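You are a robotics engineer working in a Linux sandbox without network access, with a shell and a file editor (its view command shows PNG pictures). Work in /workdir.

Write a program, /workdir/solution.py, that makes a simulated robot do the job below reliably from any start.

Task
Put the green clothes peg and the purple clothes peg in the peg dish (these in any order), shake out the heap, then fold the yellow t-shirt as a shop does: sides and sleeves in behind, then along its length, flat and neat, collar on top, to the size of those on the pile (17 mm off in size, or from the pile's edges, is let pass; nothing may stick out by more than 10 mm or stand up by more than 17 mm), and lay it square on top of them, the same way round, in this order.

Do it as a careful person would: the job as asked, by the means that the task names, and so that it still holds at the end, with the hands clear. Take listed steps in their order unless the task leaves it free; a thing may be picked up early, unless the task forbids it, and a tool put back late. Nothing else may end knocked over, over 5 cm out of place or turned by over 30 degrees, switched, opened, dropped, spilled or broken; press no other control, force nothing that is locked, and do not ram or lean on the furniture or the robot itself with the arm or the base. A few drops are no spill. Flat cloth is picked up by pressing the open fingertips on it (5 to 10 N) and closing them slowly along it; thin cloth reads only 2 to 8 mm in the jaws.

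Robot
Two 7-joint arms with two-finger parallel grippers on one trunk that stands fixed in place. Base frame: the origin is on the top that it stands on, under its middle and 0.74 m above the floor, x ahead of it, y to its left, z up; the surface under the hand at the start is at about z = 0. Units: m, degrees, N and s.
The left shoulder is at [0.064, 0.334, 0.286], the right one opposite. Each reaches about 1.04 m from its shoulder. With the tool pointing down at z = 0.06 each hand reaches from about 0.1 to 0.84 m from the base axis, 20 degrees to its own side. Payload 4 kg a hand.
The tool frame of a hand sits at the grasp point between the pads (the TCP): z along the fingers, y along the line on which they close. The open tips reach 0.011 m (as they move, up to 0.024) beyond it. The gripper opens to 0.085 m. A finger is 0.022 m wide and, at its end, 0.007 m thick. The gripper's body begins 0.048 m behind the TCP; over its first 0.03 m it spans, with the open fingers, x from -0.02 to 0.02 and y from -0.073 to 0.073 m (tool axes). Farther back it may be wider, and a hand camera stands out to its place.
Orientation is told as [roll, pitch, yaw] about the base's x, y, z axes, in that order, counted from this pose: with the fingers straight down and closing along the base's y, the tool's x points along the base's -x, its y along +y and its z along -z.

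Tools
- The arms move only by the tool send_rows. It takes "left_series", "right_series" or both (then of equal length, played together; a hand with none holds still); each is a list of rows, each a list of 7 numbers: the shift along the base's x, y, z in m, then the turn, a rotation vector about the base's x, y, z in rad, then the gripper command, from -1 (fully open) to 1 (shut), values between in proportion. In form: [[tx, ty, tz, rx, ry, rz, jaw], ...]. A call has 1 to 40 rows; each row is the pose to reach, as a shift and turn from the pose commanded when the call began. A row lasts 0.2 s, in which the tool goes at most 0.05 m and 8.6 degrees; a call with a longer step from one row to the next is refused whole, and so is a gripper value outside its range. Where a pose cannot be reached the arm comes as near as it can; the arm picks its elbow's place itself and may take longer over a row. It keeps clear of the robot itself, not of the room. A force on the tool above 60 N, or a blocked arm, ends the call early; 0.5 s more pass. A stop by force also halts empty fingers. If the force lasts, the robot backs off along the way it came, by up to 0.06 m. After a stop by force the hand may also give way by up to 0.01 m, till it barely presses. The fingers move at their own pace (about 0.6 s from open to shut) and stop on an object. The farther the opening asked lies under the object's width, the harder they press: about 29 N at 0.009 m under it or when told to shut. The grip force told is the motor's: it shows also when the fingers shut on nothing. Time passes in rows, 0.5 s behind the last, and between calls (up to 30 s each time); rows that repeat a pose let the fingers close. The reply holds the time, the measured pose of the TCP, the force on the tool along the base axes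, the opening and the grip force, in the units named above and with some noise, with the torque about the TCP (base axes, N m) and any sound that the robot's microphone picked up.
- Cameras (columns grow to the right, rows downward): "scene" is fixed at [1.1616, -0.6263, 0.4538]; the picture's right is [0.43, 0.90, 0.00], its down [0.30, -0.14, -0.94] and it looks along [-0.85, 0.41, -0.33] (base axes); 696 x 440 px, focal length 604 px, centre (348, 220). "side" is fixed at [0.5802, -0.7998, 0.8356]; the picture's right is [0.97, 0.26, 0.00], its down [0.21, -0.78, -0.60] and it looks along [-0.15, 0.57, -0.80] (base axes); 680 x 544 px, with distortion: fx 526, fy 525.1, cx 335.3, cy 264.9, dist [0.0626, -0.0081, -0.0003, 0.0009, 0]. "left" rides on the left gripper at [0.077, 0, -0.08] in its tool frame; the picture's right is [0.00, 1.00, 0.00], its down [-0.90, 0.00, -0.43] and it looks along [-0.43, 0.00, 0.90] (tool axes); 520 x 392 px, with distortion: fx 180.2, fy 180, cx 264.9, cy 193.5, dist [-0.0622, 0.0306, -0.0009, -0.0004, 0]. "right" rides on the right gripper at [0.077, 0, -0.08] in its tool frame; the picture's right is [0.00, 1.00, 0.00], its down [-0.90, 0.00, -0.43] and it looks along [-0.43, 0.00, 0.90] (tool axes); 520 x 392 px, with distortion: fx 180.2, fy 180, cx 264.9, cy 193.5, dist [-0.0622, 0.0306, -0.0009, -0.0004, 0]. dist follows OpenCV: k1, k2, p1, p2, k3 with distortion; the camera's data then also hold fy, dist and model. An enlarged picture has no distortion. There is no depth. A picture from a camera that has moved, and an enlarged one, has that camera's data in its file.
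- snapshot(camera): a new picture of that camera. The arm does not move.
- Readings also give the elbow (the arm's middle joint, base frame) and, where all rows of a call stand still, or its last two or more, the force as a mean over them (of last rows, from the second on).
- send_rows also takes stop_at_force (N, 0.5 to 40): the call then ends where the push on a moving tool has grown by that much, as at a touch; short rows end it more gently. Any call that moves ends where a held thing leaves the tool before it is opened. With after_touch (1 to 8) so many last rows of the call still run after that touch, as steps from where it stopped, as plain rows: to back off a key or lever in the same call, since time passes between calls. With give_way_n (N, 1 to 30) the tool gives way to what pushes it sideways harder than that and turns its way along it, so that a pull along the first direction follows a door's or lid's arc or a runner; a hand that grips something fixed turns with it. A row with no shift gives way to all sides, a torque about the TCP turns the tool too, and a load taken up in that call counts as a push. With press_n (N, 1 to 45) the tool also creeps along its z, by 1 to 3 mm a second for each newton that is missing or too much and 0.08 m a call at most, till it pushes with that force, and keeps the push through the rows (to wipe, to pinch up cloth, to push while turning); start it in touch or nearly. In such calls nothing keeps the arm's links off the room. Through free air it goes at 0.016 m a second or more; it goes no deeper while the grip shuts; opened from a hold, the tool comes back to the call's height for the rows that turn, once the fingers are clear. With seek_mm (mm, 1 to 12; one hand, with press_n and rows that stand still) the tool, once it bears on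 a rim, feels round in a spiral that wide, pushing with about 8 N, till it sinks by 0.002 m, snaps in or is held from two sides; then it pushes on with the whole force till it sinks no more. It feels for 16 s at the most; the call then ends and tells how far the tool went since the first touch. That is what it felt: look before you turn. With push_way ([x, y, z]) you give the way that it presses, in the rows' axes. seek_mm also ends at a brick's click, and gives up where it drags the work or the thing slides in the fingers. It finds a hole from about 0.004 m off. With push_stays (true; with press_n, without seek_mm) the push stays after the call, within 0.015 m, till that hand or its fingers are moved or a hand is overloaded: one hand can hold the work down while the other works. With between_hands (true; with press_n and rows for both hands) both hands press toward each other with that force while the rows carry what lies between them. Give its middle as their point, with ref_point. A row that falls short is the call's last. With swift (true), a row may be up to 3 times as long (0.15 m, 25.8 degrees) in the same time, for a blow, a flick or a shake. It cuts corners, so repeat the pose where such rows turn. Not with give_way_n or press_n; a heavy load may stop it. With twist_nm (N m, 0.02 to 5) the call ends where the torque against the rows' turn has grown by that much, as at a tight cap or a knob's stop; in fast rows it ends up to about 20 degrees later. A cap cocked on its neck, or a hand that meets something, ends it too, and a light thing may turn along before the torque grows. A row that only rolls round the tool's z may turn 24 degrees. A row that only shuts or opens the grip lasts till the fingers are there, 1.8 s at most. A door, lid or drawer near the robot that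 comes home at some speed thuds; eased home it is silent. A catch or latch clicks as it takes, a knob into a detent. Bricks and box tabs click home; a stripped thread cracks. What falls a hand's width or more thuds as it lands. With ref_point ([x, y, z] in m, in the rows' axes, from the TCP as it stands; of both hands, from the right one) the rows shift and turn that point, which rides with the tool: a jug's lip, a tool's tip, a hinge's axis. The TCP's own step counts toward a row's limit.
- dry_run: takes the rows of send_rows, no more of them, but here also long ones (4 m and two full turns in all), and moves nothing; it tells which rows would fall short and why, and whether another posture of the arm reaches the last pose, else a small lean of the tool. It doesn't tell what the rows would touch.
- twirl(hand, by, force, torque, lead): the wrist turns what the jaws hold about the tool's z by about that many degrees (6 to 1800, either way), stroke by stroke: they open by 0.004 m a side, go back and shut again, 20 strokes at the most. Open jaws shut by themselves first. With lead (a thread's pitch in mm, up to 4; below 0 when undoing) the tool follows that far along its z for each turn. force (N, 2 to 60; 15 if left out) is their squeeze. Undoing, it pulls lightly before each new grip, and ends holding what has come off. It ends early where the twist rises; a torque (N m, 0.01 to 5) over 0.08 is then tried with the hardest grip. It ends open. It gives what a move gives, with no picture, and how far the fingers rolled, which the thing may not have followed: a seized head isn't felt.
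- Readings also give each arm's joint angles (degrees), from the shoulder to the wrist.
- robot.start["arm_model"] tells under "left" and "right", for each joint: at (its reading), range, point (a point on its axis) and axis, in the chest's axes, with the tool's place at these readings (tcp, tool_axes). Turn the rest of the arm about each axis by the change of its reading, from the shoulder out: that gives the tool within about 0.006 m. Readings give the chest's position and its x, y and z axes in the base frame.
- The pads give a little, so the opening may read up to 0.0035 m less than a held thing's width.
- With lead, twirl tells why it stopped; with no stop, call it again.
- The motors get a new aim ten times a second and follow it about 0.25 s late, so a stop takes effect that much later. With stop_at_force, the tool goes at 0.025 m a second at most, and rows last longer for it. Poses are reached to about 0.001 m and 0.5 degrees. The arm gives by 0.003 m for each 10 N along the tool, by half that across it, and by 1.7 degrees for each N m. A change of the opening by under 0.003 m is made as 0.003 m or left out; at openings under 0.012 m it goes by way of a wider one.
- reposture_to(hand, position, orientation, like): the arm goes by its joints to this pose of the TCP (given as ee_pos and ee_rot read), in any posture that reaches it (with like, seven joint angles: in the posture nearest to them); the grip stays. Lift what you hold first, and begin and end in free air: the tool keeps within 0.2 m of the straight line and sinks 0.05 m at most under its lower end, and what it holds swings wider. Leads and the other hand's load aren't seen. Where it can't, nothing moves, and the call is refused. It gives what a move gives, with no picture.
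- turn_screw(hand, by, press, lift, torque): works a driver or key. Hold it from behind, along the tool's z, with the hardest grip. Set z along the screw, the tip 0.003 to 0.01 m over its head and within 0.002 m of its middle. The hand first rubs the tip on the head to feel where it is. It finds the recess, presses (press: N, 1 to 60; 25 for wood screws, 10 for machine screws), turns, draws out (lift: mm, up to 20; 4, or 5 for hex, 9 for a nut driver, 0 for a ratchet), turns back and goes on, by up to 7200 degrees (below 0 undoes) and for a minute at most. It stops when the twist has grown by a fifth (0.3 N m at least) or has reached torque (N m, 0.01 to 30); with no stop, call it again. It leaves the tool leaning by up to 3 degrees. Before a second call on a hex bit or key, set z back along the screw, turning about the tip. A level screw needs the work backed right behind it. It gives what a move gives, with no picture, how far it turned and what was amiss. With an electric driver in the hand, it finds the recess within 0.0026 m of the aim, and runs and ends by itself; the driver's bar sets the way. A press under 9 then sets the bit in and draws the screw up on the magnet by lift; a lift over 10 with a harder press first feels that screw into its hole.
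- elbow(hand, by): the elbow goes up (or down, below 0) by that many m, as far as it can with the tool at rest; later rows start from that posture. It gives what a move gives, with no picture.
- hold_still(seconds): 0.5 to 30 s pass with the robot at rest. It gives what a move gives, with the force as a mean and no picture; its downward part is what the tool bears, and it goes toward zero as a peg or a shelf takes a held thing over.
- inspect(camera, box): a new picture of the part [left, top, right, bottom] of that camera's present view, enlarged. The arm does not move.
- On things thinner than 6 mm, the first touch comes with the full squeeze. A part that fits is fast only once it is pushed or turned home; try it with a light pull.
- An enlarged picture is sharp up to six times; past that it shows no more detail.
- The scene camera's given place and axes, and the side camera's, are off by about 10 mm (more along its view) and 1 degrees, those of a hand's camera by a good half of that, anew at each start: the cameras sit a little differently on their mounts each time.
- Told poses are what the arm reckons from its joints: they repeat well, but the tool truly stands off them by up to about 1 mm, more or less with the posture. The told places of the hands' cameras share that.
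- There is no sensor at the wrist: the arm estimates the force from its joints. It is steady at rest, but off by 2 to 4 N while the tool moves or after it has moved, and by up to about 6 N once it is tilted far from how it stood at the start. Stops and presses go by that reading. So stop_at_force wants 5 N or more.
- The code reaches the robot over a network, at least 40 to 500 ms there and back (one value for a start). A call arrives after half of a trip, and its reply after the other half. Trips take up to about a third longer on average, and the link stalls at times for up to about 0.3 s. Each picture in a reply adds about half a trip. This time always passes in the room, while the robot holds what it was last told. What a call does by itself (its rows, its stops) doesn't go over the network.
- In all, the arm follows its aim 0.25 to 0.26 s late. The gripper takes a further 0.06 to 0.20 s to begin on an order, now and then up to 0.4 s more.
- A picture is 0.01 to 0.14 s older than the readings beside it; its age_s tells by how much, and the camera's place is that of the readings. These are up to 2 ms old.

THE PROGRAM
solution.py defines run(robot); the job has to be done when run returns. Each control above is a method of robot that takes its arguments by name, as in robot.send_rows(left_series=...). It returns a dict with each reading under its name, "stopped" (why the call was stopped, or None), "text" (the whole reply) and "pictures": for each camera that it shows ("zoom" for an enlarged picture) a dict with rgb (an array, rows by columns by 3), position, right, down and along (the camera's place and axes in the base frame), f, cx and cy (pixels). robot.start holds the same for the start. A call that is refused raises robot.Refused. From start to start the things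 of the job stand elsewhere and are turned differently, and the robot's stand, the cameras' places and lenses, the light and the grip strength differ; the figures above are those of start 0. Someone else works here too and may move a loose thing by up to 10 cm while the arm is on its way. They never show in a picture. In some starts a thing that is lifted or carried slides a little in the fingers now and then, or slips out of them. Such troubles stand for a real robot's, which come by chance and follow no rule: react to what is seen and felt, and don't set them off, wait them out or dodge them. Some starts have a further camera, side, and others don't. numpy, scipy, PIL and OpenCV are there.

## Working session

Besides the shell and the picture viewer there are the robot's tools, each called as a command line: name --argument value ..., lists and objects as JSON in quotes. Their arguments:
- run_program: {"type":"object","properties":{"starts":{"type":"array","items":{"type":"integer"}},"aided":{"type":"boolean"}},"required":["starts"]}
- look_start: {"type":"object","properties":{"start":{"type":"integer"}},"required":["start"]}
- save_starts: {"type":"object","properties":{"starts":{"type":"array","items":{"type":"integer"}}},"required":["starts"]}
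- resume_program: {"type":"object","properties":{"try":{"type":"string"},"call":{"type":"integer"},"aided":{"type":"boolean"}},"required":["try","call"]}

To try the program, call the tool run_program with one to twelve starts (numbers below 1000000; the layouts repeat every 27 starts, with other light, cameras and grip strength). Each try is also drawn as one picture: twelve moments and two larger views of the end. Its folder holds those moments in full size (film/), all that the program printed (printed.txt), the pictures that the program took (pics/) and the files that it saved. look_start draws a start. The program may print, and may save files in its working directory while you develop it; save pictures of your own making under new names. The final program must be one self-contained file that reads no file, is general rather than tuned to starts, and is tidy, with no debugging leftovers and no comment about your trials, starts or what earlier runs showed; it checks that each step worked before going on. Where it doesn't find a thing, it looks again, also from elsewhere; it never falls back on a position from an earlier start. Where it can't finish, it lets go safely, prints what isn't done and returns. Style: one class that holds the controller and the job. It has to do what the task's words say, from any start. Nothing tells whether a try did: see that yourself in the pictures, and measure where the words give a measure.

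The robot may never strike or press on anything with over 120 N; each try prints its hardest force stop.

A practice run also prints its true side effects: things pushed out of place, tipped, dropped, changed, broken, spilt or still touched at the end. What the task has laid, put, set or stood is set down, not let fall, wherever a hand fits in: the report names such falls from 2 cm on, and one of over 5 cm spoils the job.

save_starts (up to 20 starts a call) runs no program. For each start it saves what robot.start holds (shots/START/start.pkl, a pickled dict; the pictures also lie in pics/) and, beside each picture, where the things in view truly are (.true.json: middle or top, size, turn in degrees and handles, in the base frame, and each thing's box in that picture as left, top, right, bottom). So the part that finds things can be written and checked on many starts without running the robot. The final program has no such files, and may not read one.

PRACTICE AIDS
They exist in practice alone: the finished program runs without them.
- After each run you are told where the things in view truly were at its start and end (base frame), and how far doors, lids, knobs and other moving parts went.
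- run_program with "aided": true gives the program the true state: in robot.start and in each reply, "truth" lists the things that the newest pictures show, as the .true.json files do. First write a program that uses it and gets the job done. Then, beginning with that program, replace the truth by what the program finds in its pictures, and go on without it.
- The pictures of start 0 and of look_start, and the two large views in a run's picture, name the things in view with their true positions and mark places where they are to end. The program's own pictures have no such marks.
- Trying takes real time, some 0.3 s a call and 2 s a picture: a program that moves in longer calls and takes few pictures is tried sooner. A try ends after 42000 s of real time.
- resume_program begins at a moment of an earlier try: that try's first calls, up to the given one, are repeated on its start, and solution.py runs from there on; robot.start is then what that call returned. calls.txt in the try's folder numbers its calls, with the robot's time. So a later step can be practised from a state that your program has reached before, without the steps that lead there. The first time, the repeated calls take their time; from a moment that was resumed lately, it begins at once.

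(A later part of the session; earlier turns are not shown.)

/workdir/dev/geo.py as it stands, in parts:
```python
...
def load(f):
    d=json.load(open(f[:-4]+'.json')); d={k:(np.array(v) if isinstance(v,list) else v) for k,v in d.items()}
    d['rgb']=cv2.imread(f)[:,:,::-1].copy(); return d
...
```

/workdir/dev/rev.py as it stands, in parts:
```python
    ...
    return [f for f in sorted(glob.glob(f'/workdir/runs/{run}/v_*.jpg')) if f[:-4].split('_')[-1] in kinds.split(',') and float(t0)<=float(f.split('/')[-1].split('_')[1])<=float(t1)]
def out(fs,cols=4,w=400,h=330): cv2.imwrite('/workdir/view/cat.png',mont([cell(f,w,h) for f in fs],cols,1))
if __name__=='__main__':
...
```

```bash
cd /workdir && ls runs/014_start135/film runs/014_start135/pics | head -80; cat src/b_arms.py
```

```text
runs/014_start135/film:
00_0s.png
01_24s.png
02_54s.png
03_73s.png
04_91s.png
05_113s.png
06_175s.png
07_213s.png
08_251s.png
09_298s.png
10_370s.png
11_413s.png

runs/014_start135/pics:
000_left.json
000_left.png
000_right.json
000_right.png
000_scene.json
000_scene.png
000_side.json
000_side.png
007_left.json
007_left.png
008_right.json
008_right.png
012_left.json
012_left.png
013_right.json
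013_right.png
016_left.json
016_left.png
017_right.json
017_right.png
021_left.json
021_left.png
022_right.json
022_right.png
026_left.json
026_left.png
027_right.json
027_right.png
031_left.json
031_left.png
032_right.json
032_right.png
036_right.json
036_right.png
037_zoom.json
037_zoom.png
040_right.json
040_right.png
041_zoom.json
041_zoom.png
045_right.json
045_right.png
046_zoom.json
046_zoom.png
049_right.json
049_right.png
050_zoom.json
050_zoom.png
055_right.json
055_right.png
056_zoom.json
056_zoom.png
060_right.json
060_right.png
069_right.json
069_right.png
077_right.json
077_right.png
078_zoom.json
078_zoom.png
082_right.json
082_right.png
090_right.json
090_right.png
099_right.json

# ---------------------------------------------------------------- the arms
# A pose is [fingertip x, y, z, lean toward x, lean toward y, yaw, opening], in m and degrees.

HANDS = ('left', 'right')
SHOULDER = {'left': np.array([0.06, 0.33, 0.286]), 'right': np.array([0.06, -0.33, 0.286])}
UPPER_ARM, FOREARM, HAND = 0.421, 0.314, 0.333
OPEN = 0.085
LENS = np.array([0.077, 0, -0.091])     # a hand's camera, in tool axes from the open fingertips
# Balls (x, y, z, radius) that enclose a hand, in tool axes from the fingertips, and the trunk.
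HAND_BALLS = np.array([[0, 0, -0.035, 0.022], [0, 0.032, -0.08, 0.026], [0, -0.032, -0.08, 0.026],
                       [0, 0, -0.125, 0.042], [0, 0, -0.18, 0.045], [0, 0, -0.25, 0.047], [0, 0, -0.325, 0.058],
                       [0.08, 0, -0.108, 0.028], [-0.055, 0.025, -0.175, 0.024], [-0.055, -0.025, -0.175, 0.024]])
TRUNK_BALLS = np.array([[-0.1 * z, 0, z, 0.055 if z < 0.1 else 0.03] for z in np.arange(0.03, 0.9, 0.06)]
                       + [[0.06, y, z, 0.05 if z < 0.2 else 0.062]
                          for y in (-0.33, 0.33) for z in (0.04, 0.12, 0.2, 0.286)])
LEANS = np.array([(x, y) for x in range(-48, 49, 6) for y in range(-48, 49, 6) if np.hypot(x, y) < 50], float)


def pose(xy, z, closing, gap=0.0, lean=(0, 0)):
    """A pose whose fingers close along the heading `closing`."""
    return np.array([xy[0], xy[1], z, lean[0], lean[1], closing - 90, gap], float)


def changed(p, shift=(0, 0, 0), **new):
    p = p.copy()
    p[:3] += shift
    for name, value in new.items():
        p[dict(xy=slice(0, 2), z=2, lean=slice(3, 5), yaw=5, gap=6)[name]] = value
    return p


REST = {'left': pose((0.40, 0.30), 0.34, 270, OPEN), 'right': pose((0.40, -0.30), 0.34, 270, OPEN)}
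ASIDE = {'left': changed(REST['left'], xy=(0.30, 0.42)), 'right': changed(REST['right'], xy=(0.30, -0.42))}


def turn_of(p):
    zero = np.zeros(p.shape[:-1])
    return (Rotation.from_rotvec(np.stack([p[..., 4], -p[..., 3], zero], -1), degrees=True)
            * Rotation.from_rotvec(np.stack([zero, zero, p[..., 5]], -1), degrees=True))


def tool_axes(p):
    return turn_of(p).as_matrix() * [-1, 1, -1]


def tip_reach(gap):
    """How far the fingertips stand beyond the TCP at this opening."""
    return np.interp(gap, [0, 0.02, 0.04, 0.06, OPEN], [0.0243, 0.0236, 0.0215, 0.0179, 0.011])


def tcp_of(p):
    return p[:3] - tool_axes(p)[:, 2] * tip_reach(p[6])


def resting(p, z):
    """The pose raised or lowered till the lowest corner of its fingertips is at height z."""
    return changed(p, z=z + np.abs(tool_axes(p)[2, :2]) @ [0.011, p[6] / 2 + 0.004])


def roll_of(hand, p):
    """The wrist's roll from the middle of its range."""
    return p[..., 5] - 180 - heading((p[..., :2] - SHOULDER[hand][:2]).T)


def shortfall(lack):
    """What is lacking, and a little for coming close to lacking something."""
    return np.maximum(lack, 0) + 0.06 * np.clip(lack + 0.02, 0, 0.02)


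def overlap(a, b):
    """By how much two sets of balls lack their clearance."""
    apart = np.linalg.norm(a[..., :, None, :3] - b[..., None, :, :3], axis=-1) - a[..., :, None, 3] - b[..., None, :, 3]
    return shortfall(0.02 - apart.min((-1, -2)))


def arm_model(hand, poses):
    """How far each pose is from what the arm can do (m), and the balls that enclose the arm there."""
    axes, shoulder = tool_axes(poses), SHOULDER[hand]
    wrist = poses[:, :3] - HAND * axes[:, :, 2]
    out = wrist - shoulder
    far, level = np.linalg.norm(out, axis=1), np.hypot(out[:, 0], out[:, 1]) + 1e-9
    pitch = np.arctan2(out[:, 2], level) + np.arccos(
        np.clip((far ** 2 + UPPER_ARM ** 2 - FOREARM ** 2) / (2 * far * UPPER_ARM), -1, 1))
    elbow = shoulder + UPPER_ARM * np.c_[out[:, :2] * (np.cos(pitch) / level)[:, None], np.sin(pitch)]
    forearm = (wrist - elbow) / np.linalg.norm(wrist - elbow, axis=1)[:, None]
    bend = np.degrees(np.arccos(np.clip((forearm * axes[:, :, 2]).sum(1), -1, 1)))
    hinge = np.cross(forearm, axes[:, :, 2])
    hinge *= (np.sign(hinge[:, 1] * out[:, 0] - hinge[:, 0] * out[:, 1]) / (np.linalg.norm(hinge, axis=1) + 1e-9))[:, None]
    roll = np.degrees(np.arccos(np.clip(-(hinge * axes[:, :, 1]).sum(1), -1, 1)))
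    links = [wrist + (elbow - wrist) * k for k in (0.25, 0.5, 0.75, 1)] + [elbow + (shoulder - elbow) * k for k in (0.2, 0.4, 0.6)]
    centres = np.concatenate([poses[:, None, :3] + HAND_BALLS[:, :3] @ axes.transpose(0, 2, 1), np.stack(links, 1)], 1)
    radii = np.r_[HAND_BALLS[:, 3], 0.045, 0.045, 0.048, 0.06, 0.048, 0.048, 0.048]
    balls = np.concatenate([centres, np.broadcast_to(radii[:, None], centres.shape[:2] + (1,))], 2)
    lack = np.array([far - 0.714, 0.26 - far, 0.138 - level, 0.002 * (bend - 108), 0.002 * (12 - bend),
                     0.002 * (roll - 160), 0.012 - (centres[:, 1:, 2] - radii[1:]).min(1)])
    return shortfall(lack).sum(0) + overlap(balls, TRUNK_BALLS), balls


def ease(poses, firm=False):
    """Cost and poses with the least leans that let the hands be there together. Firm: keep both fingertips level."""
    best = {}
    for hand, p in poses.items():
        tries = np.tile(p, (len(LEANS), 1))
        tries[:, 3:5] += LEANS @ [toward(p[5] + 90), toward(p[5])]
        lack, balls = arm_model(hand, tries)
        cost = 40 * lack + (1 + firm) * (np.hypot(*LEANS.T) / 400 + (LEANS ** 2).sum(1) / 20000) + firm * np.abs(LEANS[:, 0]) / 15
        keep = np.argsort(cost)[:40]
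        best[hand] = tries[keep], cost[keep], balls[keep]
    if len(best) == 1:
        return best[hand][1][0], {hand: best[hand][0][0]}
    (left, left_cost, left_balls), (right, right_cost, right_balls) = best['left'], best['right']
    cost = left_cost[:, None] + right_cost
    if overlap(left_balls[0], right_balls[0]):
        cost += 40 * overlap(left_balls[:, None], right_balls[None])
    i, j = np.unravel_index(cost.argmin(), cost.shape)
    return cost[i, j], {'left': left[i], 'right': right[j]}


def between(path, step=0.04, turn=10):
    """A path (a list of poses by hand) cut into steps."""
    dense = [path[0]]
    for a, b in zip(path, path[1:]):
        count = 1 + int(max(max(np.linalg.norm(b[h][:3] - a[h][:3]) / step,
                                np.linalg.norm(b[h][3:6] - a[h][3:6]) / turn) for h in a))
        dense += [{h: a[h] + (b[h] - a[h]) * k / count for h in a} for k in range(1, count + 1)]
    return dense


def strain(path):
    """The most by which the arms fall short or come too near each other along a path."""
    dense = between(path)
    arms = [arm_model(hand, np.array([step[hand] for step in dense])) for hand in dense[0]]
    return (sum(arm[0] for arm in arms) + (overlap(arms[0][1], arms[1][1]) if len(arms) > 1 else 0)).max()


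def share(tracks, hands=HANDS, firm=(0,), flips=(0, 180)):
    """Cost and path of the easiest way to give each track (a list of poses) to a hand."""
    best = np.inf, None
    for names in itertools.permutations(hands, len(tracks)):
        for turns in itertools.product(flips, repeat=len(tracks)):
            given = {hand: np.array(track) for hand, track in zip(names, tracks)}
            for (hand, track), turn in zip(given.items(), turns):
                roll = roll_of(hand, track[0])
                track[:, 5] += wrap(roll + turn) - roll
            roll = [np.abs(roll_of(hand, track)).max() for hand, track in given.items()]
            far = sum(np.linalg.norm(track[0, :3] - SHOULDER[hand]) for hand, track in given.items())
            cost, path = sum(roll) / 5000 + (max(roll) > 175) * 100 + far / 5 * (len(tracks) == 1), []
            for k in range(len(tracks[0])):
                if cost >= best[0]:
                    break
                more, poses = ease({hand: track[k] for hand, track in given.items()}, k in firm)
                cost, path = cost + more, path + [poses]
            else:
                best = min(best, (cost + 40 * strain(path), path), key=lambda found: found[0])
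    return best


def carry(track):
    """Cost and path of the easiest way for one hand to follow a track while what it holds stays level."""
    best = np.inf, None
    for hand, turn in itertools.product(HANDS, (0, 180)):
        poses = np.array(track)
        poses[:, 5] += wrap(roll_of(hand, poses[0]) + turn) - roll_of(hand, poses[0])
        tries = np.repeat(poses[:, None], len(LEANS), 1)
        for p in tries:
            p[:, 3:5] = LEANS @ [toward(p[0, 5] + 90), toward(p[0, 5])] / 2
        roll = np.abs(roll_of(hand, poses)).max()
        cost = (sum(40 * arm_model(hand, p)[0] for p in tries) + np.hypot(*LEANS.T) / 400 + np.abs(LEANS[:, 0]) / 200
                + roll / 5000 + (roll > 165) * 100)
        best = min(best, (cost.min(), [{hand: p} for p in tries[:, cost.argmin()]]), key=lambda found: found[0])
    return best


def viewpoints(hand, point, distance):
    """Poses from which the clear part of the hand's picture is centred on a point, and how awkward each is."""
    out = heading(point[:2] - SHOULDER[hand][:2])
    poses = np.array([pose((0, 0), 0, out + yaw + 90, OPEN, toward(out) * tilt + toward(out + yaw + 180) * 8)
                      for yaw in range(30, 331, 15) for tilt in range(-24, 50, 4)])
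    axes = tool_axes(poses)
    sight = axes @ unit([-0.14, 0, 1])
    poses[:, :3] = point - distance * sight - axes @ LENS
    lack, balls = arm_model(hand, poses)
    return poses, 40 * lack + np.degrees(np.arccos(np.clip(-sight[:, 2], -1, 1))) / 100, balls
```

```bash
cd /workdir && python3 - <<'E'
import cv2,numpy as np,glob
fs=sorted(glob.glob('runs/014_start135/film/*.png'))
ims=[cv2.imread(f) for f in fs]; print(ims[0].shape)
sel=[6,8,9,10,11]
o=[]
for k in sel:
    im=ims[k]; h,w=im.shape[:2]
    c=im[int(h*.4):,:int(w*.75)].copy(); c=cv2.resize(c,None,fx=1.5,fy=1.5); cv2.putText(c,fs[k][-9:],(5,20),0,.7,(255,255,255),2); o.append(c)
o.append(np.zeros_like(o[0]))
cv2.imwrite('view/cat.png',np.vstack([np.hstack(o[i:i+2]) for i in (0,2,4)]))
E
sed -n '/t=259.2\] fold/,/t=311.5\] side/p' runs/014_start135/log.txt | grep -E 'pinch|fold |release' | sed 's/  */ /g' | cut -c1-280
```

```text
(400, 640, 3)
[2097s t=259.2] fold 0.1689732608343322 [array([ 0.6671, -0.0445, 123.0672]), array([ 0.4557, -0.2761, 123.0672])]
[2128s t=273.6] pinch 2 l [0.676, -0.059, 0.031, 8.302, -1.754, 213.067, 0.032] F[-1.0, -1.8, 0.7] g0.0316 J[33, 66, -1, 42, 4, 64, -68] r [0.465, -0.29, 0.03, 0.0, 0.0, 213.067, 0.032] F[0.4, -1.0, -0.8] g0.0316 J[1, 35, -6, 113, 6, 31, 21]
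[2149s t=275.1] pinch 4 l [0.676, -0.059, 0.003, 5.028, 3.274, 213.067, 0.032] F[0.0, -1.4, 3.0] g0.0316 J[34, 75, 0, 25, 5, 76, -68] r [0.465, -0.29, 0.002, 0.0, 0.0, 213.067, 0.032] F[-0.6, -6.5, 17.1] g0.0343 J[2, 37, -4, 114, 7, 27, 19]
[2196s t=276.7] pinch 5 l [0.668, -0.045, 0.003, 5.028, 3.274, 213.067, 0.0] F[-0.6, -2.4, 1.8] g0.0035 J[34, 71, 0, 35, 5, 71, -68] r [0.456, -0.277, 0.002, 0.0, 0.0, 213.067, 0.0] F[-0.1, -6.5, 20.9] g0.0 J[4, 37, -4, 115, 7, 27, 18]
[2226s t=278.3] pinch 4 l [0.676, -0.059, 0.061, 5.028, 3.274, 213.067, 0.032] F[-0.1, -1.8, -0.8] g0.0324 J[34, 72, 0, 21, 5, 83, -67] r [0.465, -0.29, 0.06, 0.0, 0.0, 213.067, 0.032] F[1.8, -1.0, -1.8] g0.032 J[0, 31, -7, 112, 6, 36, 21]
[2256s t=283.2] fold 0.1616190039209669 [array([ 0.6641, -0.0459, 123.3742]), array([ 0.438 , -0.2753, 123.3742])]
[2283s t=296.5] pinch 2 l [0.673, -0.06, 0.031, 8.311, -1.71, 213.374, 0.032] F[-1.5, -1.9, -0.3] g0.0324 J[33, 65, -1, 42, 5, 63, -68] r [0.447, -0.29, 0.03, 0.0, 0.0, 213.374, 0.032] F[1.8, -1.3, -1.8] g0.0324 J[1, 34, -6, 116, 7, 30, 20]
[2327s t=298.4] pinch 4 l [0.673, -0.06, 0.003, 5.011, 3.301, 213.374, 0.032] F[-1.5, -1.1, 1.7] g0.0324 J[34, 74, 0, 26, 5, 76, -69] r [0.447, -0.29, 0.002, 0.0, 0.0, 213.374, 0.032] F[-1.3, -7.9, 17.9] g0.0343 J[2, 36, -4, 117, 8, 26, 19]
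[2375s t=300.0] pinch 5 l [0.665, -0.047, 0.003, 5.011, 3.301, 213.374, 0.0] F[-2.2, -0.9, 1.3] g0.0027 J[34, 70, 0, 36, 5, 70, -69] r [0.439, -0.276, 0.002, 0.0, 0.0, 213.374, 0.0] F[3.2, -4.5, 19.1] g0.002 J[4, 36, -5, 117, 7, 26, 18]
[2488s t=303.6] fold 11 l [0.607, 0.041, 0.009, 8.252, -12.526, 213.374, 0.0] F[-1.5, 0.0, -0.8] g0.0027 J[17, 51, -11, 84, 0, 32, -56] r [0.307, -0.076, 0.009, 8.252, -12.526, 213.374, 0.0] F[1.0, -3.1, -1.0] g0.0016 J[61, 37, 4, 118, 20, 32, -42]
[2541s t=305.3] release 5 l [0.595, 0.06, 0.002, 0.0, 0.0, 213.374, 0.024] F[-1.7, 0.2, 3.3] g0.0238 J[24, 55, -4, 70, 3, 53, -62] r [0.295, -0.058, 0.002, 0.0, 0.0, 213.374, 0.024] F[-0.4, -2.0, 3.5] g0.0242 J[43, 36, -8, 122, 12, 22, -27]
[2571s t=306.9] release 4 l [0.595, 0.06, 0.082, 0.0, 0.0, 213.374, 0.024] F[-0.6, -1.7, -1.4] g0.0238 J[24, 49, -4, 67, 3, 63, -61] r [0.295, -0.058, 0.082, 0.0, 0.0, 213.374, 0.024] F[-0.6, -0.1, 0.9] g0.0238 J[39, 25, -12, 118, 8, 36, -24]
```

View /workdir/view/cat.png

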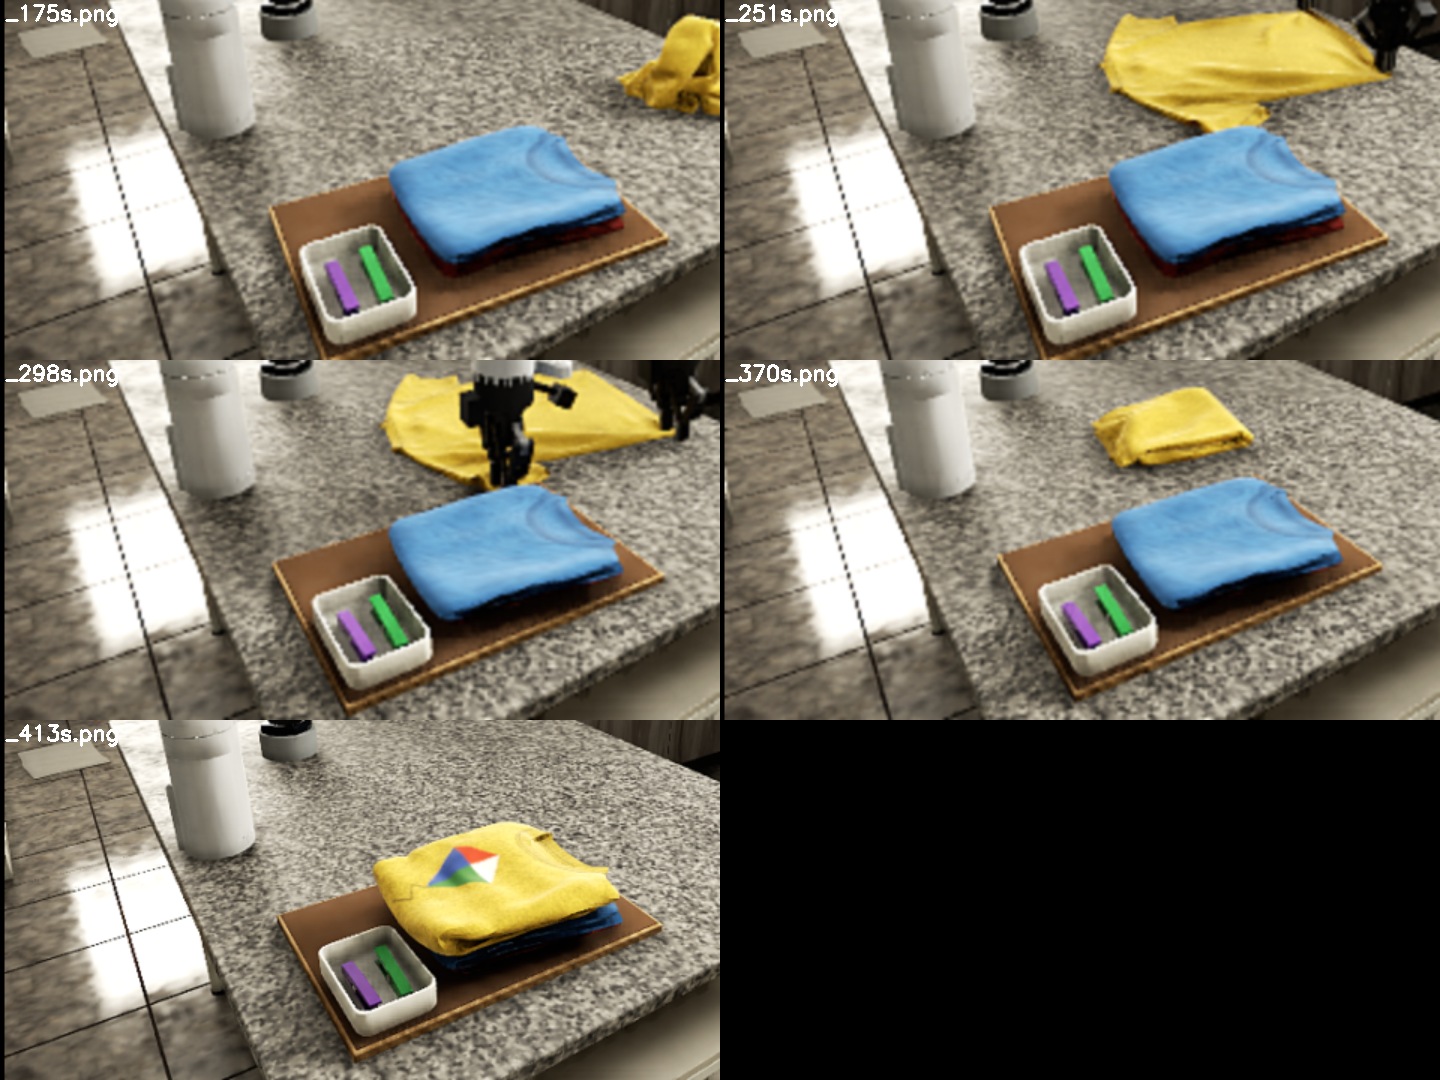

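```bash
cd /workdir && grep TRUTH runs/014_start135/log.txt | tail -1; ls runs/014_start135/pics | tail -8; ls shots | head -3; f=$(ls shots/*/pics/*scene.true.json | head -1); python3 -c "
import json,sys
d=json.load(open('$f')); 
for t in (d if isinstance(d,list) else d.get('things',d)): print(t)"; cat runs/014_start135/pics/$(ls runs/014_start135/pics | grep zoom.json | tail -1)
```

```text
[3967s t=410.0] TRUTH {'centre': [0.461, -0.456, 0.068], 'corners': [[0.337, -0.462, 0.075], [0.444, -0.581, 0.084], [0.601, -0.454, 0.065], [0.483, -0.315, 0.06]], 'top_z': 0.091, 'own_corners': [[0.503, -0.367, 0.061], [0.554, -0.435, 0.057], [0.476, -0.416, 0.078], [0.518, -0.466, 0.062]], 'lies_open': 0.29, 'neck': [0.545, -0.365, 0.055]}
277_right.json
277_right.png
278_zoom.json
278_zoom.png
279_zoom.json
279_zoom.png
281_zoom.json
281_zoom.png
0
1
10
{'name': 'green clothes peg', 'centre': [0.28, -0.494, 0.021], 'size': [0.012, 0.072, 0.018], 'yaw': -51.0, 'tilt': 0, 'foot_top_z': [0.012, 0.03], 'box': [160, 288, 201, 308]}
{'name': 'peg dish', 'top': [0.375, -0.613, 0.016], 'size': [0.1, 0.07], 'yaw': 129.0}
{'name': 'purple clothes peg', 'centre': [0.311, -0.533, 0.021], 'size': [0.012, 0.072, 0.018], 'yaw': -51.0, 'tilt': 0, 'foot_top_z': [0.012, 0.03], 'box': [137, 301, 179, 322]}
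{'name': 'yellow t-shirt', 'centre': [0.709, -0.103, 0.032], 'corners': [[0.604, -0.145, 0.004], [0.829, -0.146, 0.008], [0.808, -0.058, 0.002], [0.588, -0.09, 0.003]], 'top_z': 0.111, 'own_corners': [[0.66, -0.165, 0.001], [0.702, -0.106, 0.001], [0.816, -0.132, 0.001], [0.615, -0.093, 0.001]], 'lies_open': 0.2, 'neck': [0.782, -0.056, 0.005], 'box': [487, 312, 669, 440]}
{'name': 'folded blue t-shirt', 'centre': [0.482, -0.457, 0.043], 'size': [0.189, 0.229, 0.021], 'yaw': -51.0, 'tilt': 0, 'foot_top_z': [0.033, 0.054], 'box': [131, 297, 333, 408]}
{'name': 'folded red t-shirt', 'centre': [0.49, -0.455, 0.022], 'size': [0.189, 0.229, 0.021], 'yaw': -52.0, 'tilt': 0, 'foot_top_z': [0.01, 0.034], 'box': [137, 338, 336, 423]}
{'name': 'laundry board', 'centre': [0.441, -0.487, 0.006], 'size': [0.24, 0.36, 0.012], 'yaw': -51.0, 'tilt': 0, 'foot_top_z': [0.0, 0.012], 'box': [41, 295, 367, 440]}
{'name': 'peg dish', 'centre': [0.375, -0.613, 0.027], 'size': [0.11, 0.08, 0.03], 'yaw': -51.0, 'tilt': 0, 'foot_top_z': [0.012, 0.042], 'box': [51, 307, 153, 373]}
{"position": [1.0504, 0.035, 0.666], "right": [-0.4047, 0.9145, 0.0], "down": [0.5886, 0.2605, -0.7653], "along": [-0.6999, -0.3097, -0.6437], "f": 1779.3, "cx": 727.2, "cy": 242.9, "age_s": 0.096}
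```

```bash
cd /workdir && cat src/a_head.py src/c_vision.py
```

```text
"""Puts two pegs in their dish, spreads a heaped t-shirt, folds it and lays it on the pile."""
import itertools
import re

import cv2
import numpy as np
from scipy import ndimage
from scipy.optimize import least_squares
from scipy.spatial.transform import Rotation
DEBUG = []  # DEV


# ---------------------------------------------------------------- plane geometry

CORNERS = np.array([[-1, -1], [1, -1], [1, 1], [-1, 1]]) / 2


def unit(v):
    return np.asarray(v, float) / max(np.linalg.norm(v), 1e-9)


def heading(v):
    return np.degrees(np.arctan2(v[1], v[0]))


def toward(angle):
    return np.array([np.cos(np.radians(angle)), np.sin(np.radians(angle))])


def wrap(angle):
    return (angle + 180) % 360 - 180


def outer(frame, points):
    """From a frame (x, y, heading of its y axis) to the base."""
    return frame[:2] + np.asarray(points, float) @ [toward(frame[2] - 90), toward(frame[2])]


def inner(frame, points):
    """From the base to a frame."""
    return (np.asarray(points, float) - frame[:2]) @ np.transpose([toward(frame[2] - 90), toward(frame[2])])


def moved(frame, x=0.0, y=0.0, turn=0.0):
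    return np.array([*outer(frame, (x, y)), frame[2] + turn])


def box_distance(frame, size, points):
    """How far points lie outside a rectangle round the frame's origin; below 0 inside."""
    over = np.abs(inner(frame, points)) - np.asarray(size) / 2
    return np.linalg.norm(np.maximum(over, 0), axis=-1) + np.minimum(over.max(-1), 0)


def tight_box(points):
    """Frame and size of the least rectangle round points, its y axis along the longer side."""
    centre, size, turn = cv2.minAreaRect(np.float32(points * 1000))
    return np.array([*np.divide(centre, 1000), turn + 90 * (size[0] < size[1])]), np.sort(size) / 1000


# ---------------------------------------------------------------- pictures


def camera_of(picture, fix):
    """Place and axes of a camera, put right by a shift and a turn in its own axes."""
    axes = np.array([picture['right'], picture['down'], picture['along']], float)
    return picture['position'] + fix[:3] @ axes, Rotation.from_rotvec(fix[3:]).as_matrix() @ axes


def raster(centre, half, cell):
    """The base's x and y at each cell of a square map."""
    steps = np.arange(-half, half, cell)
    return np.stack(np.meshgrid(centre[0] + steps, centre[1] + steps), -1)


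def top_view(picture, fix, cells, z):
    """What a picture shows at the cells of a map at height z, and where it shows anything."""
    place, axes = camera_of(picture, fix)
    rays = (np.dstack([cells, np.full(cells.shape[:2], z)]) - place) @ axes.T
    x, y = (rays[..., k] / np.maximum(rays[..., 2], 1e-3) for k in (0, 1))
    fingers = (y > 0.11 + 0.8 * picture['gap']) & (np.abs(x) < 0.28 + 7 * picture['gap'])
    seen = (np.abs(x) < 1.5) & (y > -1.2) & (y < 0.33) & ~fingers
    x, y = x * seen, y * seen
    if picture.get('dist') is not None:
        k1, k2, p1, p2, k3 = picture['dist']
        r = x * x + y * y
        x, y = x * k + 2 * p1 * x * y + p2 * (r + 2 * x * x), y * k + p1 * (r + 2 * y * y) + 2 * p2 * x * y
    u, v = picture['cx'] - 0.5 + picture['f'] * x, picture['cy'] - 0.5 + picture.get('fy', picture['f']) * y
    rows, columns = picture['rgb'].shape[:2]
    seen &= (u > 1) & (v > 1) & (u < columns - 2) & (v < rows - 2)
    colour = cv2.remap(np.float32(picture['rgb']), np.float32(u), np.float32(v), cv2.INTER_LINEAR)
    return colour * seen[..., None], seen


def blur(image, sigma):
    return cv2.GaussianBlur(np.float32(image), (0, 0), sigma)


def disc(radius):
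    return cv2.getStructuringElement(cv2.MORPH_ELLIPSE, (2 * radius + 1,) * 2)


def opened(mask, radius):
    return cv2.morphologyEx(np.uint8(mask), cv2.MORPH_OPEN, disc(radius)) > 0


def closed(mask, radius):
    return cv2.morphologyEx(np.uint8(mask), cv2.MORPH_CLOSE, disc(radius)) > 0


def largest(mask):
    labels, count = ndimage.label(mask)
    return labels == 1 + np.bincount(labels.ravel())[1:].argmax() if count else mask


def grain(colour, seen):
    """The fine texture of a top view, of equal contrast everywhere."""
    grey = np.log(colour.mean(2) + 8)
    fine = blur(grey, 0.8) - blur(grey, 3)
    return np.float32(fine / np.sqrt(blur(fine ** 2, 8) + 1e-4) * (cv2.erode(np.uint8(seen), disc(5)) > 0))


def grain_matches(a, b, half=12, reach=14):
    """Cells (column, row) of two grain maps that show the same spot."""
    found, edge = [], half + reach
    for row, column in itertools.product(range(edge, len(a) - edge, 2 * half), repeat=2):
        patch = a[row - half:row + half, column - half:column + half]
        if not patch.all() or not b[row, column]:
            continue
        score = cv2.matchTemplate(b[row - edge:row + edge, column - edge:column + edge], patch, cv2.TM_CCORR_NORMED)
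        j, i = np.unravel_index(score.argmax(), score.shape)
        if score[j, i] > 0.55 and min(i, j) > 0 and max(i, j) < 2 * reach and np.sort(score, None)[-25] < 0.5 * score[j, i]:
            peak = [(v[0] - v[2]) / (2 * (v[0] - 2 * v[1] + v[2])) for v in (score[j, i - 1:i + 2], score[j - 1:j + 2, i])]
            found.append([column, row, column + i - reach + peak[0], row + j - reach + peak[1]])
    return np.reshape(found, (-1, 2, 2))


def calibrate(shots, cell=0.002):
    """The fixes of the hands' cameras under which all their pictures of the counter agree."""
    cells, fixes = raster((0.35, 0), 0.6, cell), np.zeros((2, 6))
    for _ in range(2):
        grains = [grain(*top_view(picture, fixes[HANDS.index(hand)], cells, 0)) for hand, picture in shots]
        sights = []
        for pair in itertools.combinations(range(len(shots)), 2):
            spots = cells[0, 0] + (grain_matches(grains[pair[0]], grains[pair[1]]) - 0.5) * cell
            for side, (hand, picture) in enumerate(shots[k] for k in pair):
                place, axes = camera_of(picture, fixes[HANDS.index(hand)])
                sights.append((HANDS.index(hand), picture, (np.c_[spots[:, side], np.zeros(len(spots))] - place) @ axes.T))

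        def misfit(values):
            hits = []
            for k, picture, rays in sights:
                place, axes = camera_of(picture, values.reshape(2, 6)[k])
                rays = rays @ axes
                hits.append(place[:2] - rays[:, :2] * place[2] / rays[:, 2:])
            return np.r_[(np.vstack(hits[::2]) - np.vstack(hits[1::2])).ravel(), values * 0.05]

        fit = least_squares(misfit, fixes.ravel(), loss='cauchy', f_scale=0.001)
        fixes = fit.x.reshape(2, 6)
    errors = np.abs(fit.fun[:-12])
    return dict(zip(HANDS, fixes)), int((errors < 0.002).sum() // 2), np.median(errors) if len(errors) else 1.0


def find_counter(views, cells):
    """Frame and size of the rectangle in which the top views agree, and the cells where it is bare."""
    grains = [grain(colour, seen) for colour, seen in views]
    agree = np.max([blur(a * b, 6) for a, b in itertools.combinations(grains, 2)], 0)
    bare = largest(opened(agree > 0.45, 10))
    frame, size = tight_box(cells[bare])
    return frame, size - 0.02, bare


def tinted(colour, name):
    """Where a top view, balanced so that the counter is grey, has this colour."""
    r, g, b = np.moveaxis(blur(colour, 0.7) + 0.02, 2, 0)
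    yellow = (b < g * np.clip(0.22 + 0.37 * g, 0.55, 0.8)) & (g > r * (0.45 + 0.5 * b / g)) & (g < 1.12 * r) & (g > 0.22)
    return {'yellow': yellow,
            'blue': (r < 0.62 * b) & (g > 1.25 * r) & (b > 1.1 * g) & (b > 0.2),
            'green': (r < 0.7 * g) & (b < 0.8 * g) & (g > 0.25),
            'purple': (g < 0.68 * b) & (r > 1.2 * g) & (r < 0.95 * b) & (b > 0.25),
            'red': (g < 0.5 * r) & (b < 0.55 * r) & (r > 0.3),
            'brown': (b < 0.66 * r) & (g < 0.88 * r) & (b < g) & ~yellow}[name]


def straighten(frame, points, band):
    """Frame and size of a four-sided patch: its y axis midway between the long sides, its origin in the middle."""
    for _ in range(3):
        x, y = inner(frame, points).T
        levels = np.linspace(*(y.min() + np.ptp(y) * np.array(band)), 12)
        sides = np.array([np.percentile(x[np.abs(y - level) < 0.005], (0.5, 99.5)) for level in levels])
        slope, middle = np.polyfit(levels, sides.mean(1), 1)
        frame = moved(frame, middle, (y.min() + y.max()) / 2, -np.degrees(np.arctan(slope)))
    return frame, np.array([np.median(np.diff(sides)), np.ptp(y)])


def find_pile(points):
    """Frame (y toward the collar, whose tips stand out from that end) and size of the pile's top."""
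    frame, size = straighten(tight_box(points)[0], points, (0.15, 0.8))
    y = inner(frame, points)[:, 1]
    if (y > size[1] / 2 - 0.012).sum() > (y < 0.012 - size[1] / 2).sum():
        frame = moved(frame, turn=180)
    frame = straighten(frame, points, (0.12, 0.82))[0]
    return frame, np.ptp(inner(frame, points), axis=0)


def find_dish(colour, seen, cells, guess=None):
    """Frame of the rim that is whiter than its surroundings, and how clearly: about a quarter for each side."""
    white = blur(np.log(colour.min(2) + 0.05), 0.7)
    weight = np.float32(seen & ~ndimage.binary_dilation(tinted(colour, 'green') | tinted(colour, 'purple'), iterations=2))
    spread = np.linspace(-0.36, 0.36, 24)[:, None]
    sides = [(normal * DISH / 2 + spread * normal[::-1] * DISH, normal) for normal in np.array([[1, 0], [-1, 0], [0, 1], [0, -1]])]
    bands = np.array([[edge + normal * out for out in (-0.002, 0.003, -0.01)] for edge, normal in sides])

    def clearness(frames):
        axes = np.stack([toward(frames[:, 2] - 90).T, toward(frames[:, 2]).T], 1)
        spots = np.float32((frames[:, None, :2] + bands.reshape(-1, 2) @ axes - cells[0, 0]) * 1000)
        value, known = (cv2.remap(image, spots, None, cv2.INTER_LINEAR).reshape(-1, *bands.shape[:3]) for image in (white, weight))
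        known = known[:, :, 0] * known[:, :, 1]
        outside, inside = (((value[:, :, 0] - value[:, :, k]) * known).sum(-1) / (known.sum(-1) + 1) for k in (1, 2))
        rough = (np.abs(np.diff(value[:, :, 0])) * known[..., 1:] * known[..., :-1]).mean(-1)
        return (np.minimum(outside - rough, 0.2) * 5 + 0.03 * outside + 0.2 * np.minimum(inside, 0.1)).mean(1)

    if guess is None:
        pale = cv2.erode(np.where(weight > 0, white, 9).astype('f4'), disc(12)) > np.percentile(white[seen], 90) - 1.3
        places = np.vstack([cells[0, 0], cells[::3, ::3][(pale & seen)[::3, ::3]]])
        tries = np.vstack([np.c_[places, np.full(len(places), angle)] for angle in range(0, 180, 5)])
        scores = np.concatenate([clearness(part) for part in np.array_split(tries, len(tries) // 5000 + 1)])
        guess = tries[np.argsort(-scores)[:20], None]
    tries = guess + np.array([*itertools.product(*[np.arange(-3, 4) / 1000] * 2, range(-3, 4))])
    scores = clearness(tries.reshape(-1, 3))
    return tries.reshape(-1, 3)[scores.argmax()], scores.max()


def find_peg(colour, cells, name, allowed):
    """Frame (y along it) and points of the peg of this colour, or None."""
    labels, count = ndimage.label(closed(opened(tinted(colour, name) & allowed, 1), 3))
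    for label in 1 + np.argsort(-np.bincount(labels.ravel())[1:]):
        points = cells[labels == label]
        frame, size = tight_box(points)
        if 0.05 < size[1] < 0.095 and 0.007 < size[0] < 0.035:
            frame[2] = heading(np.linalg.eigh(np.cov(points.T))[1][:, 1])
            return moved(frame, np.mean(np.percentile(inner(frame, points)[:, 0], (5, 95)))), points
    return None
```

```bash
cd /workdir && W=200 dev/lg 014_start70 014_start103 | grep -v edge; sed -n '/t=383.5\] fold/,/t=460.8\]/p' runs/014_start70/log.txt | grep -E 'pinch [5]' | sed 's/  */ /g' | cut -c1-280; cat dev/mock.py
```

```text
== 014_start70
[725s t=176.8] shirt [ 0.5172 -0.0664 265.0859] body [0.0833 0.2702 0.2801] sleeves 0.23724003534123347 0.26176529298022094 hem False up False [(2.03, 0.28, 0.23, 112, 101, 0.079), (2.52, 0.26, 0.209,
[729s t=176.8] lay 0.274353084144582 [([ 0.6415, -0.1717, 171.5705]), ([ 0.4494, -0.1469, -8.4295])] [ 0.5907 0.0307 -135. ]
[1246s t=213.4] span 0.48
[1693s t=232.5] shirt [ 0.3858 -0.1749 50.659 ] body [0.003 0.1196 0.1296] sleeves 0.04800084270051582 0.08229509881190052 hem True up True [(0.68, 0.322, 0.313, 100, 100, 0.123), (2.76, 0.31, 0.283, 
[1695s t=232.5] lay 1.3164674045908455 [([ 0.51 , -0.2446, 51.5977]), ([ 0.2928, -0.0584, 46.5011])] [ 0.4791 0.1491 -135. ]
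[1964s t=264.8] span 0.298
[2264s t=283.0] shirt [ 0.495 0.1515 223.459 ] body [0.0028 0.0114 0.0166] sleeves 0.007771437087825521 0.014138283976805667 hem True up False [(0.57, 0.318, 0.311, 109, 92, 0.129), (2.6, 0.278, 0.238
[2264s t=283.0] fold 0.03739777078366423 [([ 0.5752, 0.0394, 133.459 ]), ([ 0.4137, -0.2245, 133.459 ])]
[2457s t=311.9] side -1 -0.087 [ 0.4981 0.1484 223.7597] [[-0.1541, 0.1622], [-0.154, 0.1552], [-0.1549, 0.1589], [-0.2126, 0.2166], [-0.2277, 0.2376], [-0.1686, 0.1622]]
[2457s t=311.9] fold 0.03726955921017497 [([ 0.5783, 0.0409, 133.7597]), ([ 0.4062, -0.2199, 133.7597])]
[2777s t=349.3] side -1 -0.087 [ 0.502 0.1484 223.7943] [[-0.0842, 0.163], [-0.087, 0.155], [-0.0859, 0.1595], [-0.087, 0.2192], [-0.0904, 0.2413], [-0.0887, 0.1664]]
[2777s t=349.3] fold 0.08303347775252107 [([ 0.381 , 0.2285, 313.7943]), ([ 0.1209, 0.0791, 313.7943])]
[3081s t=383.5] side 1 0.0892424375511408 [ 0.495 0.1501 227.6788] [[-0.087, 0.0927], [-0.0876, 0.0962], [-0.0852, 0.0978], [-0.0867, 0.1032], [-0.0893, 0.1019], [-0.0877, 0.1001]]
[3081s t=383.5] strip [ 0.3484 -0.0023 226.8342] [0.1842 0.4523] -0.2128856124623507
[3081s t=383.5] fold 0.4573616961549318 [([ 0.531 , 0.0856, 226.8342]), ([ 0.4349, 0.1965, 226.8342])]
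[3267s t=408.1] strip [ 0.3461 -0.0035 226.943 ] [0.1871 0.4427] -0.21600393016265967
[3267s t=408.1] fold 0.4617021664611999 [([ 0.5293, 0.0856, 226.943 ]), ([ 0.4288, 0.1918, 226.943 ])]
[3428s t=431.7] strip [ 0.3465 -0.0028 226.9838] [0.1883 0.4366] -0.21469665539024088
[3429s t=431.7] fold 0.46488110536468197 [([ 0.5289, 0.0857, 226.9838]), ([ 0.4261, 0.1895, 226.9838])]
[3751s t=460.8] folded [-0.0993 0.0003] [0.1002 0.2237]
[3769s t=466.9] packet [ 0.2676 -0.0846 229.9184] [0.191 0.2249] 0.9101021559026637
[4417s t=514.1] placed [-0.0542 -0.0086] 20.49621657986458 [0.2535 0.1901] [-0.2102 -0.115 ] [0.0749 0.0855]
== 014_start103
[695s t=165.9] shirt [ 0.5434 0.1609 116.1994] body [0.0809 0.2731 0.2828] sleeves 0.28031590730177647 0.24010305639110618 hem False up False [(2.69, 0.254, 0.206, 108, 120, 0.069), (2.73, 0.332, 0.24
[705s t=165.9] lay 1.0275556152312215 [([ 0.6393, 0.2616, -165.4271]), ([ 0.4547, 0.2095, 14.5729])] [ 0.2758 0.2711 -60. ]
[1253s t=205.0] span 0.48000000000000004
[1693s t=224.9] shirt [ 0.4315 0.025 123.4456] body [0.0033 0.1192 0.1268] sleeves 0.05796964843734258 0.06280658259859016 hem True up True [(0.41, 0.312, 0.307, 105, 96, 0.125), (3.15, 0.346, 0.317, 
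[1695s t=224.9] lay 1.9337857877517894 [([ 0.5367, 0.123 , 122.0533]), ([ 0.301 , -0.0278, 121.7869])] [ 0.5371 0.2196 -150. ]
[1974s t=251.3] span 0.29800000000000004
[2241s t=266.7] shirt [ 0.5613 0.2256 208.4565] body [0.0014 0.0044 0.008 ] sleeves 0.013142845743073424 0.012205279863810141 hem True up False [(1.05, 0.318, 0.313, 101, 96, 0.043), (2.09, 0.32, 0.30
[2241s t=266.7] fold 0.017894129281887564 [([ 0.6096, 0.0973, 118.4565]), ([ 0.3731, -0.1135, 118.4565])]
[2528s t=294.6] side -1 -0.087 [ 0.5638 0.2292 209.4658] [[-0.0871, 0.1603], [-0.0889, 0.1568], [-0.0872, 0.1592], [-0.0894, 0.2182], [-0.0919, 0.245], [-0.0929, 0.1717]]
[2528s t=294.6] fold 0.3378116575835784 [([ 0.4741, 0.338 , 299.4658]), ([ 0.1726, 0.2571, 299.4658])]
[2812s t=324.2] side 1 0.0872258187526894 [ 0.5604 0.2319 213.3258] [[-0.0896, 0.0894], [-0.0895, 0.0951], [-0.0883, 0.0989], [-0.0888, 0.0993], [-0.0911, 0.1027], [-0.0885, 0.0995]]
[2812s t=324.2] strip [ 0.3767 0.1164 212.4808] [0.1875 0.4467] -0.21776441545328332
[2813s t=324.2] fold 0.8947110149047337 [([ 0.5807, 0.1597, 212.4808]), ([ 0.5069, 0.2858, 212.4808])]
[3157s t=354.0] folded [-0.0939 0.0047] [0.1026 0.2321]
[3173s t=359.0] packet [ 0.2739 0.0552 214.4164] [0.1882 0.2279] 1.542019864470321
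[3988s t=403.7] placed [ 0.0088 -0.0252] 7.230263962146097 [0.1892 0.24 ] [-0.09 -0.15] [0.1135 0.0896]
[3197s t=401.3] pinch 5 l [0.436, 0.197, 0.003, 0.272, -8.481, 136.834, 0.0] F[2.5, 1.5, 2.3] g0.0 J[4, 38, -11, 118, -4, 22, 33] r [0.532, 0.086, 0.003, -8.481, -0.272, 136.834, 0.0] F[5.9, 5.2, -1.0] g0.0024 J[39, 65, 1, 48, -6, 72, -79]
[3366s t=424.9] pinch 5 l [0.429, 0.193, 0.003, 0.288, -8.48, 136.943, 0.0] F[2.9, -0.1, 3.0] g0.0 J[4, 37, -11, 119, -2, 21, 31] r [0.53, 0.086, 0.003, -8.48, -0.288, 136.943, 0.0] F[7.3, 5.7, -0.6] g0.0028 J[39, 64, 0, 50, -6, 71, -79]
[3525s t=448.6] pinch 5 l [0.427, 0.19, 0.003, 0.294, -8.48, 136.984, 0.0] F[5.3, 7.4, 2.3] g0.002 J[5, 37, -11, 119, -1, 20, 29] r [0.53, 0.086, 0.003, -8.48, -0.294, 136.984, 0.0] F[6.5, 3.2, 1.1] g0.0048 J[38, 64, 0, 49, -5, 72, -79]
"""whole cloth flow on a kinematic stand-in with ideal outlines"""
from layouts import *
from fake import Fake
import io
HEAP=np.array([(-.014,-.02),(0.01,-.022),(.03,.0),(.04,-.07),(.12,-.075),(.16,-.06),(.17,-.012),(.218,-.01),(.214,.03),(.20,.07),(.16,.06),(.12,.11),(.06,.09),(.01,.04),(-.012,.02),(-.014,-.02)])
def clipx(P,lo,hi): return np.c_[np.clip(P[:,0],lo,hi),P[:,1]]
def ol(P):
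    cells=raster(P.mean(0),.45,.001); m=np.zeros(cells.shape[:2],'u1'); cv2.fillPoly(m,[np.int32((P-cells[0,0])*1000)],1); return outline_of(m>0,cells)
class Mock(ShirtFolder):
    def dev_start(s): s.variant=0; s.notes=[]; s.polys=[]; s.worst=0
    def say(s,*a): s.notes.append(a)
    def say_move(s,hands,short,n): pass
    def move(s,path,*a,**k):
        full=[dict(s.at)]
        for p in path: full.append({**full[-1],**p})
        e=strain(full)
        if e>0.018:
            import inspect; D=between(full); A={h:arm_model(h,np.array([d[h] for d in D])) for h in HANDS}; o=overlap(A['left'][1],A['right'][1]); q=(A['left'][0]+A['right'][0]+o).argmax()
            s.notes.append(('STRAIN',inspect.stack()[1].function,'%d/%d l%.0f r%.0f o%.0f'%(q,len(D),A['left'][0][q]*1e3,A['right'][0][q]*1e3,o[q]*1e3)))
            if os.environ.get('V'): print(s.notes[-1],D[q])
        return super().move(path,*a,**k)
    def keep(s): pass
    def dev_shot(s,*a): pass
    def dev_frame(s,*a): pass
    def find(s,*a): pass
    def picture(s,*a): pass
    def holds_cloth(s,h): return True
    def pinch(s,path,grips,*a): s.grips=grips; return super().pinch(path,grips,*a)
    def lies_as_seen(s,*a): return True
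    def release(s,hands,way,z,*a):
        super().release(hands,way,z,*a)
        if z>.03: s.P=outer(s.pile,CORNERS*PILE)
    def see_shirt(s,half,z=0): s.look(s.places['yellow'],half); o=ol(s.P); s.polys.append(s.P); return o,(stretch_between(o,*s.hem) if s.hem is not None else None),s.up
    def draw_out(s,path,site,widest,shake):
        super().draw_out(path,site,widest,shake)
        if shake: s.P=outer(site,DRAPED); s.hem=outer(site,[(.17,.32),(-.17,.32)]); s.up=bool(np.linalg.norm(s.grips[0][:2])>np.linalg.norm(s.grips[1][:2]))
        else: s.F=moved(site,0,-INSET); s.P=outer(s.F,SHIRT); s.hem=None; s.up=False; s.n=0
    def fetch(s,o,goal):
        p=s.places['yellow']; super().fetch(o,goal); d=(s.places['yellow']-p)*2; k=np.linalg.norm(s.P-s.grips[0][:2],axis=1)<.05; s.P=s.P+d*k[:,None]
    def fold(s,*a):
        r=super().fold(*a); s.n+=1
        s.P=outer(s.F,[clipx(SHIRT,-.092,1),clipx(SHIRT,-.092,.092),np.array([(-.092,0),(-.05,-.013),(.05,-.013),(.092,0),(.092,.21),(-.092,.21)]) if s.knob('way','B')[0]=='A' else np.clip(SHIRT,(-.092,.212),(.092,1))][s.n-1]); return r
def work(n):
    j=layout(n); m=Mock(Fake(n%27)); m.variant=n//27%6
    for k in('counter','counter_size','board','pile','pile_size','dish'): setattr(m,k,getattr(j,k))
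    C,D=j.heap[2:]; m.P=outer(np.array([*D,heading(C-D)+90]),HEAP); m.hem=None; m.up=False; m.places={'yellow':(C+D)/2}; t=time.time()
    m.home()
    try: m.fold_shirt(); end='ok'
    except RuntimeError as e: end=str(e)
    out=[]
    for a in m.notes:
        if a[0]=='sites': out.append('S'+str([(float(c),int(s[2])) for c,s in a[1][:3]]))
        if a[0]=='lay': out.append('lay %.1f A%s'%(a[1],None if a[3] is None else int(a[3][2])))
        if a[0] in('fold','fetch'): out.append('%s %.1f'%a[:2])
        if a[0]=='packet': out.append('Z %.1f'%a[3])
        if a[0] in('STRAIN','REFUSED'): out.append('%s!%s'%a[1:3])
    print(n,int(j.counter[2]),end,'%.0fs'%(time.time()-t),'T%.0f'%m.robot.t,' | '.join(out),flush=True)
    cols=[(255,0,0),(255,160,0),(255,255,0),(0,255,0),(0,255,255),(255,0,255)]
    return draw(j,[(p,cols[min(i,5)]) for i,p in enumerate(m.polys)],[],str(n))
if __name__=='__main__':
    from multiprocessing import Pool
    ns=[int(a) for a in sys.argv[1:]] or range(27)
    show(Pool(2).map(work,ns,1),min(7,len(ns)),0.9 if len(ns)>6 else 1.3)
```

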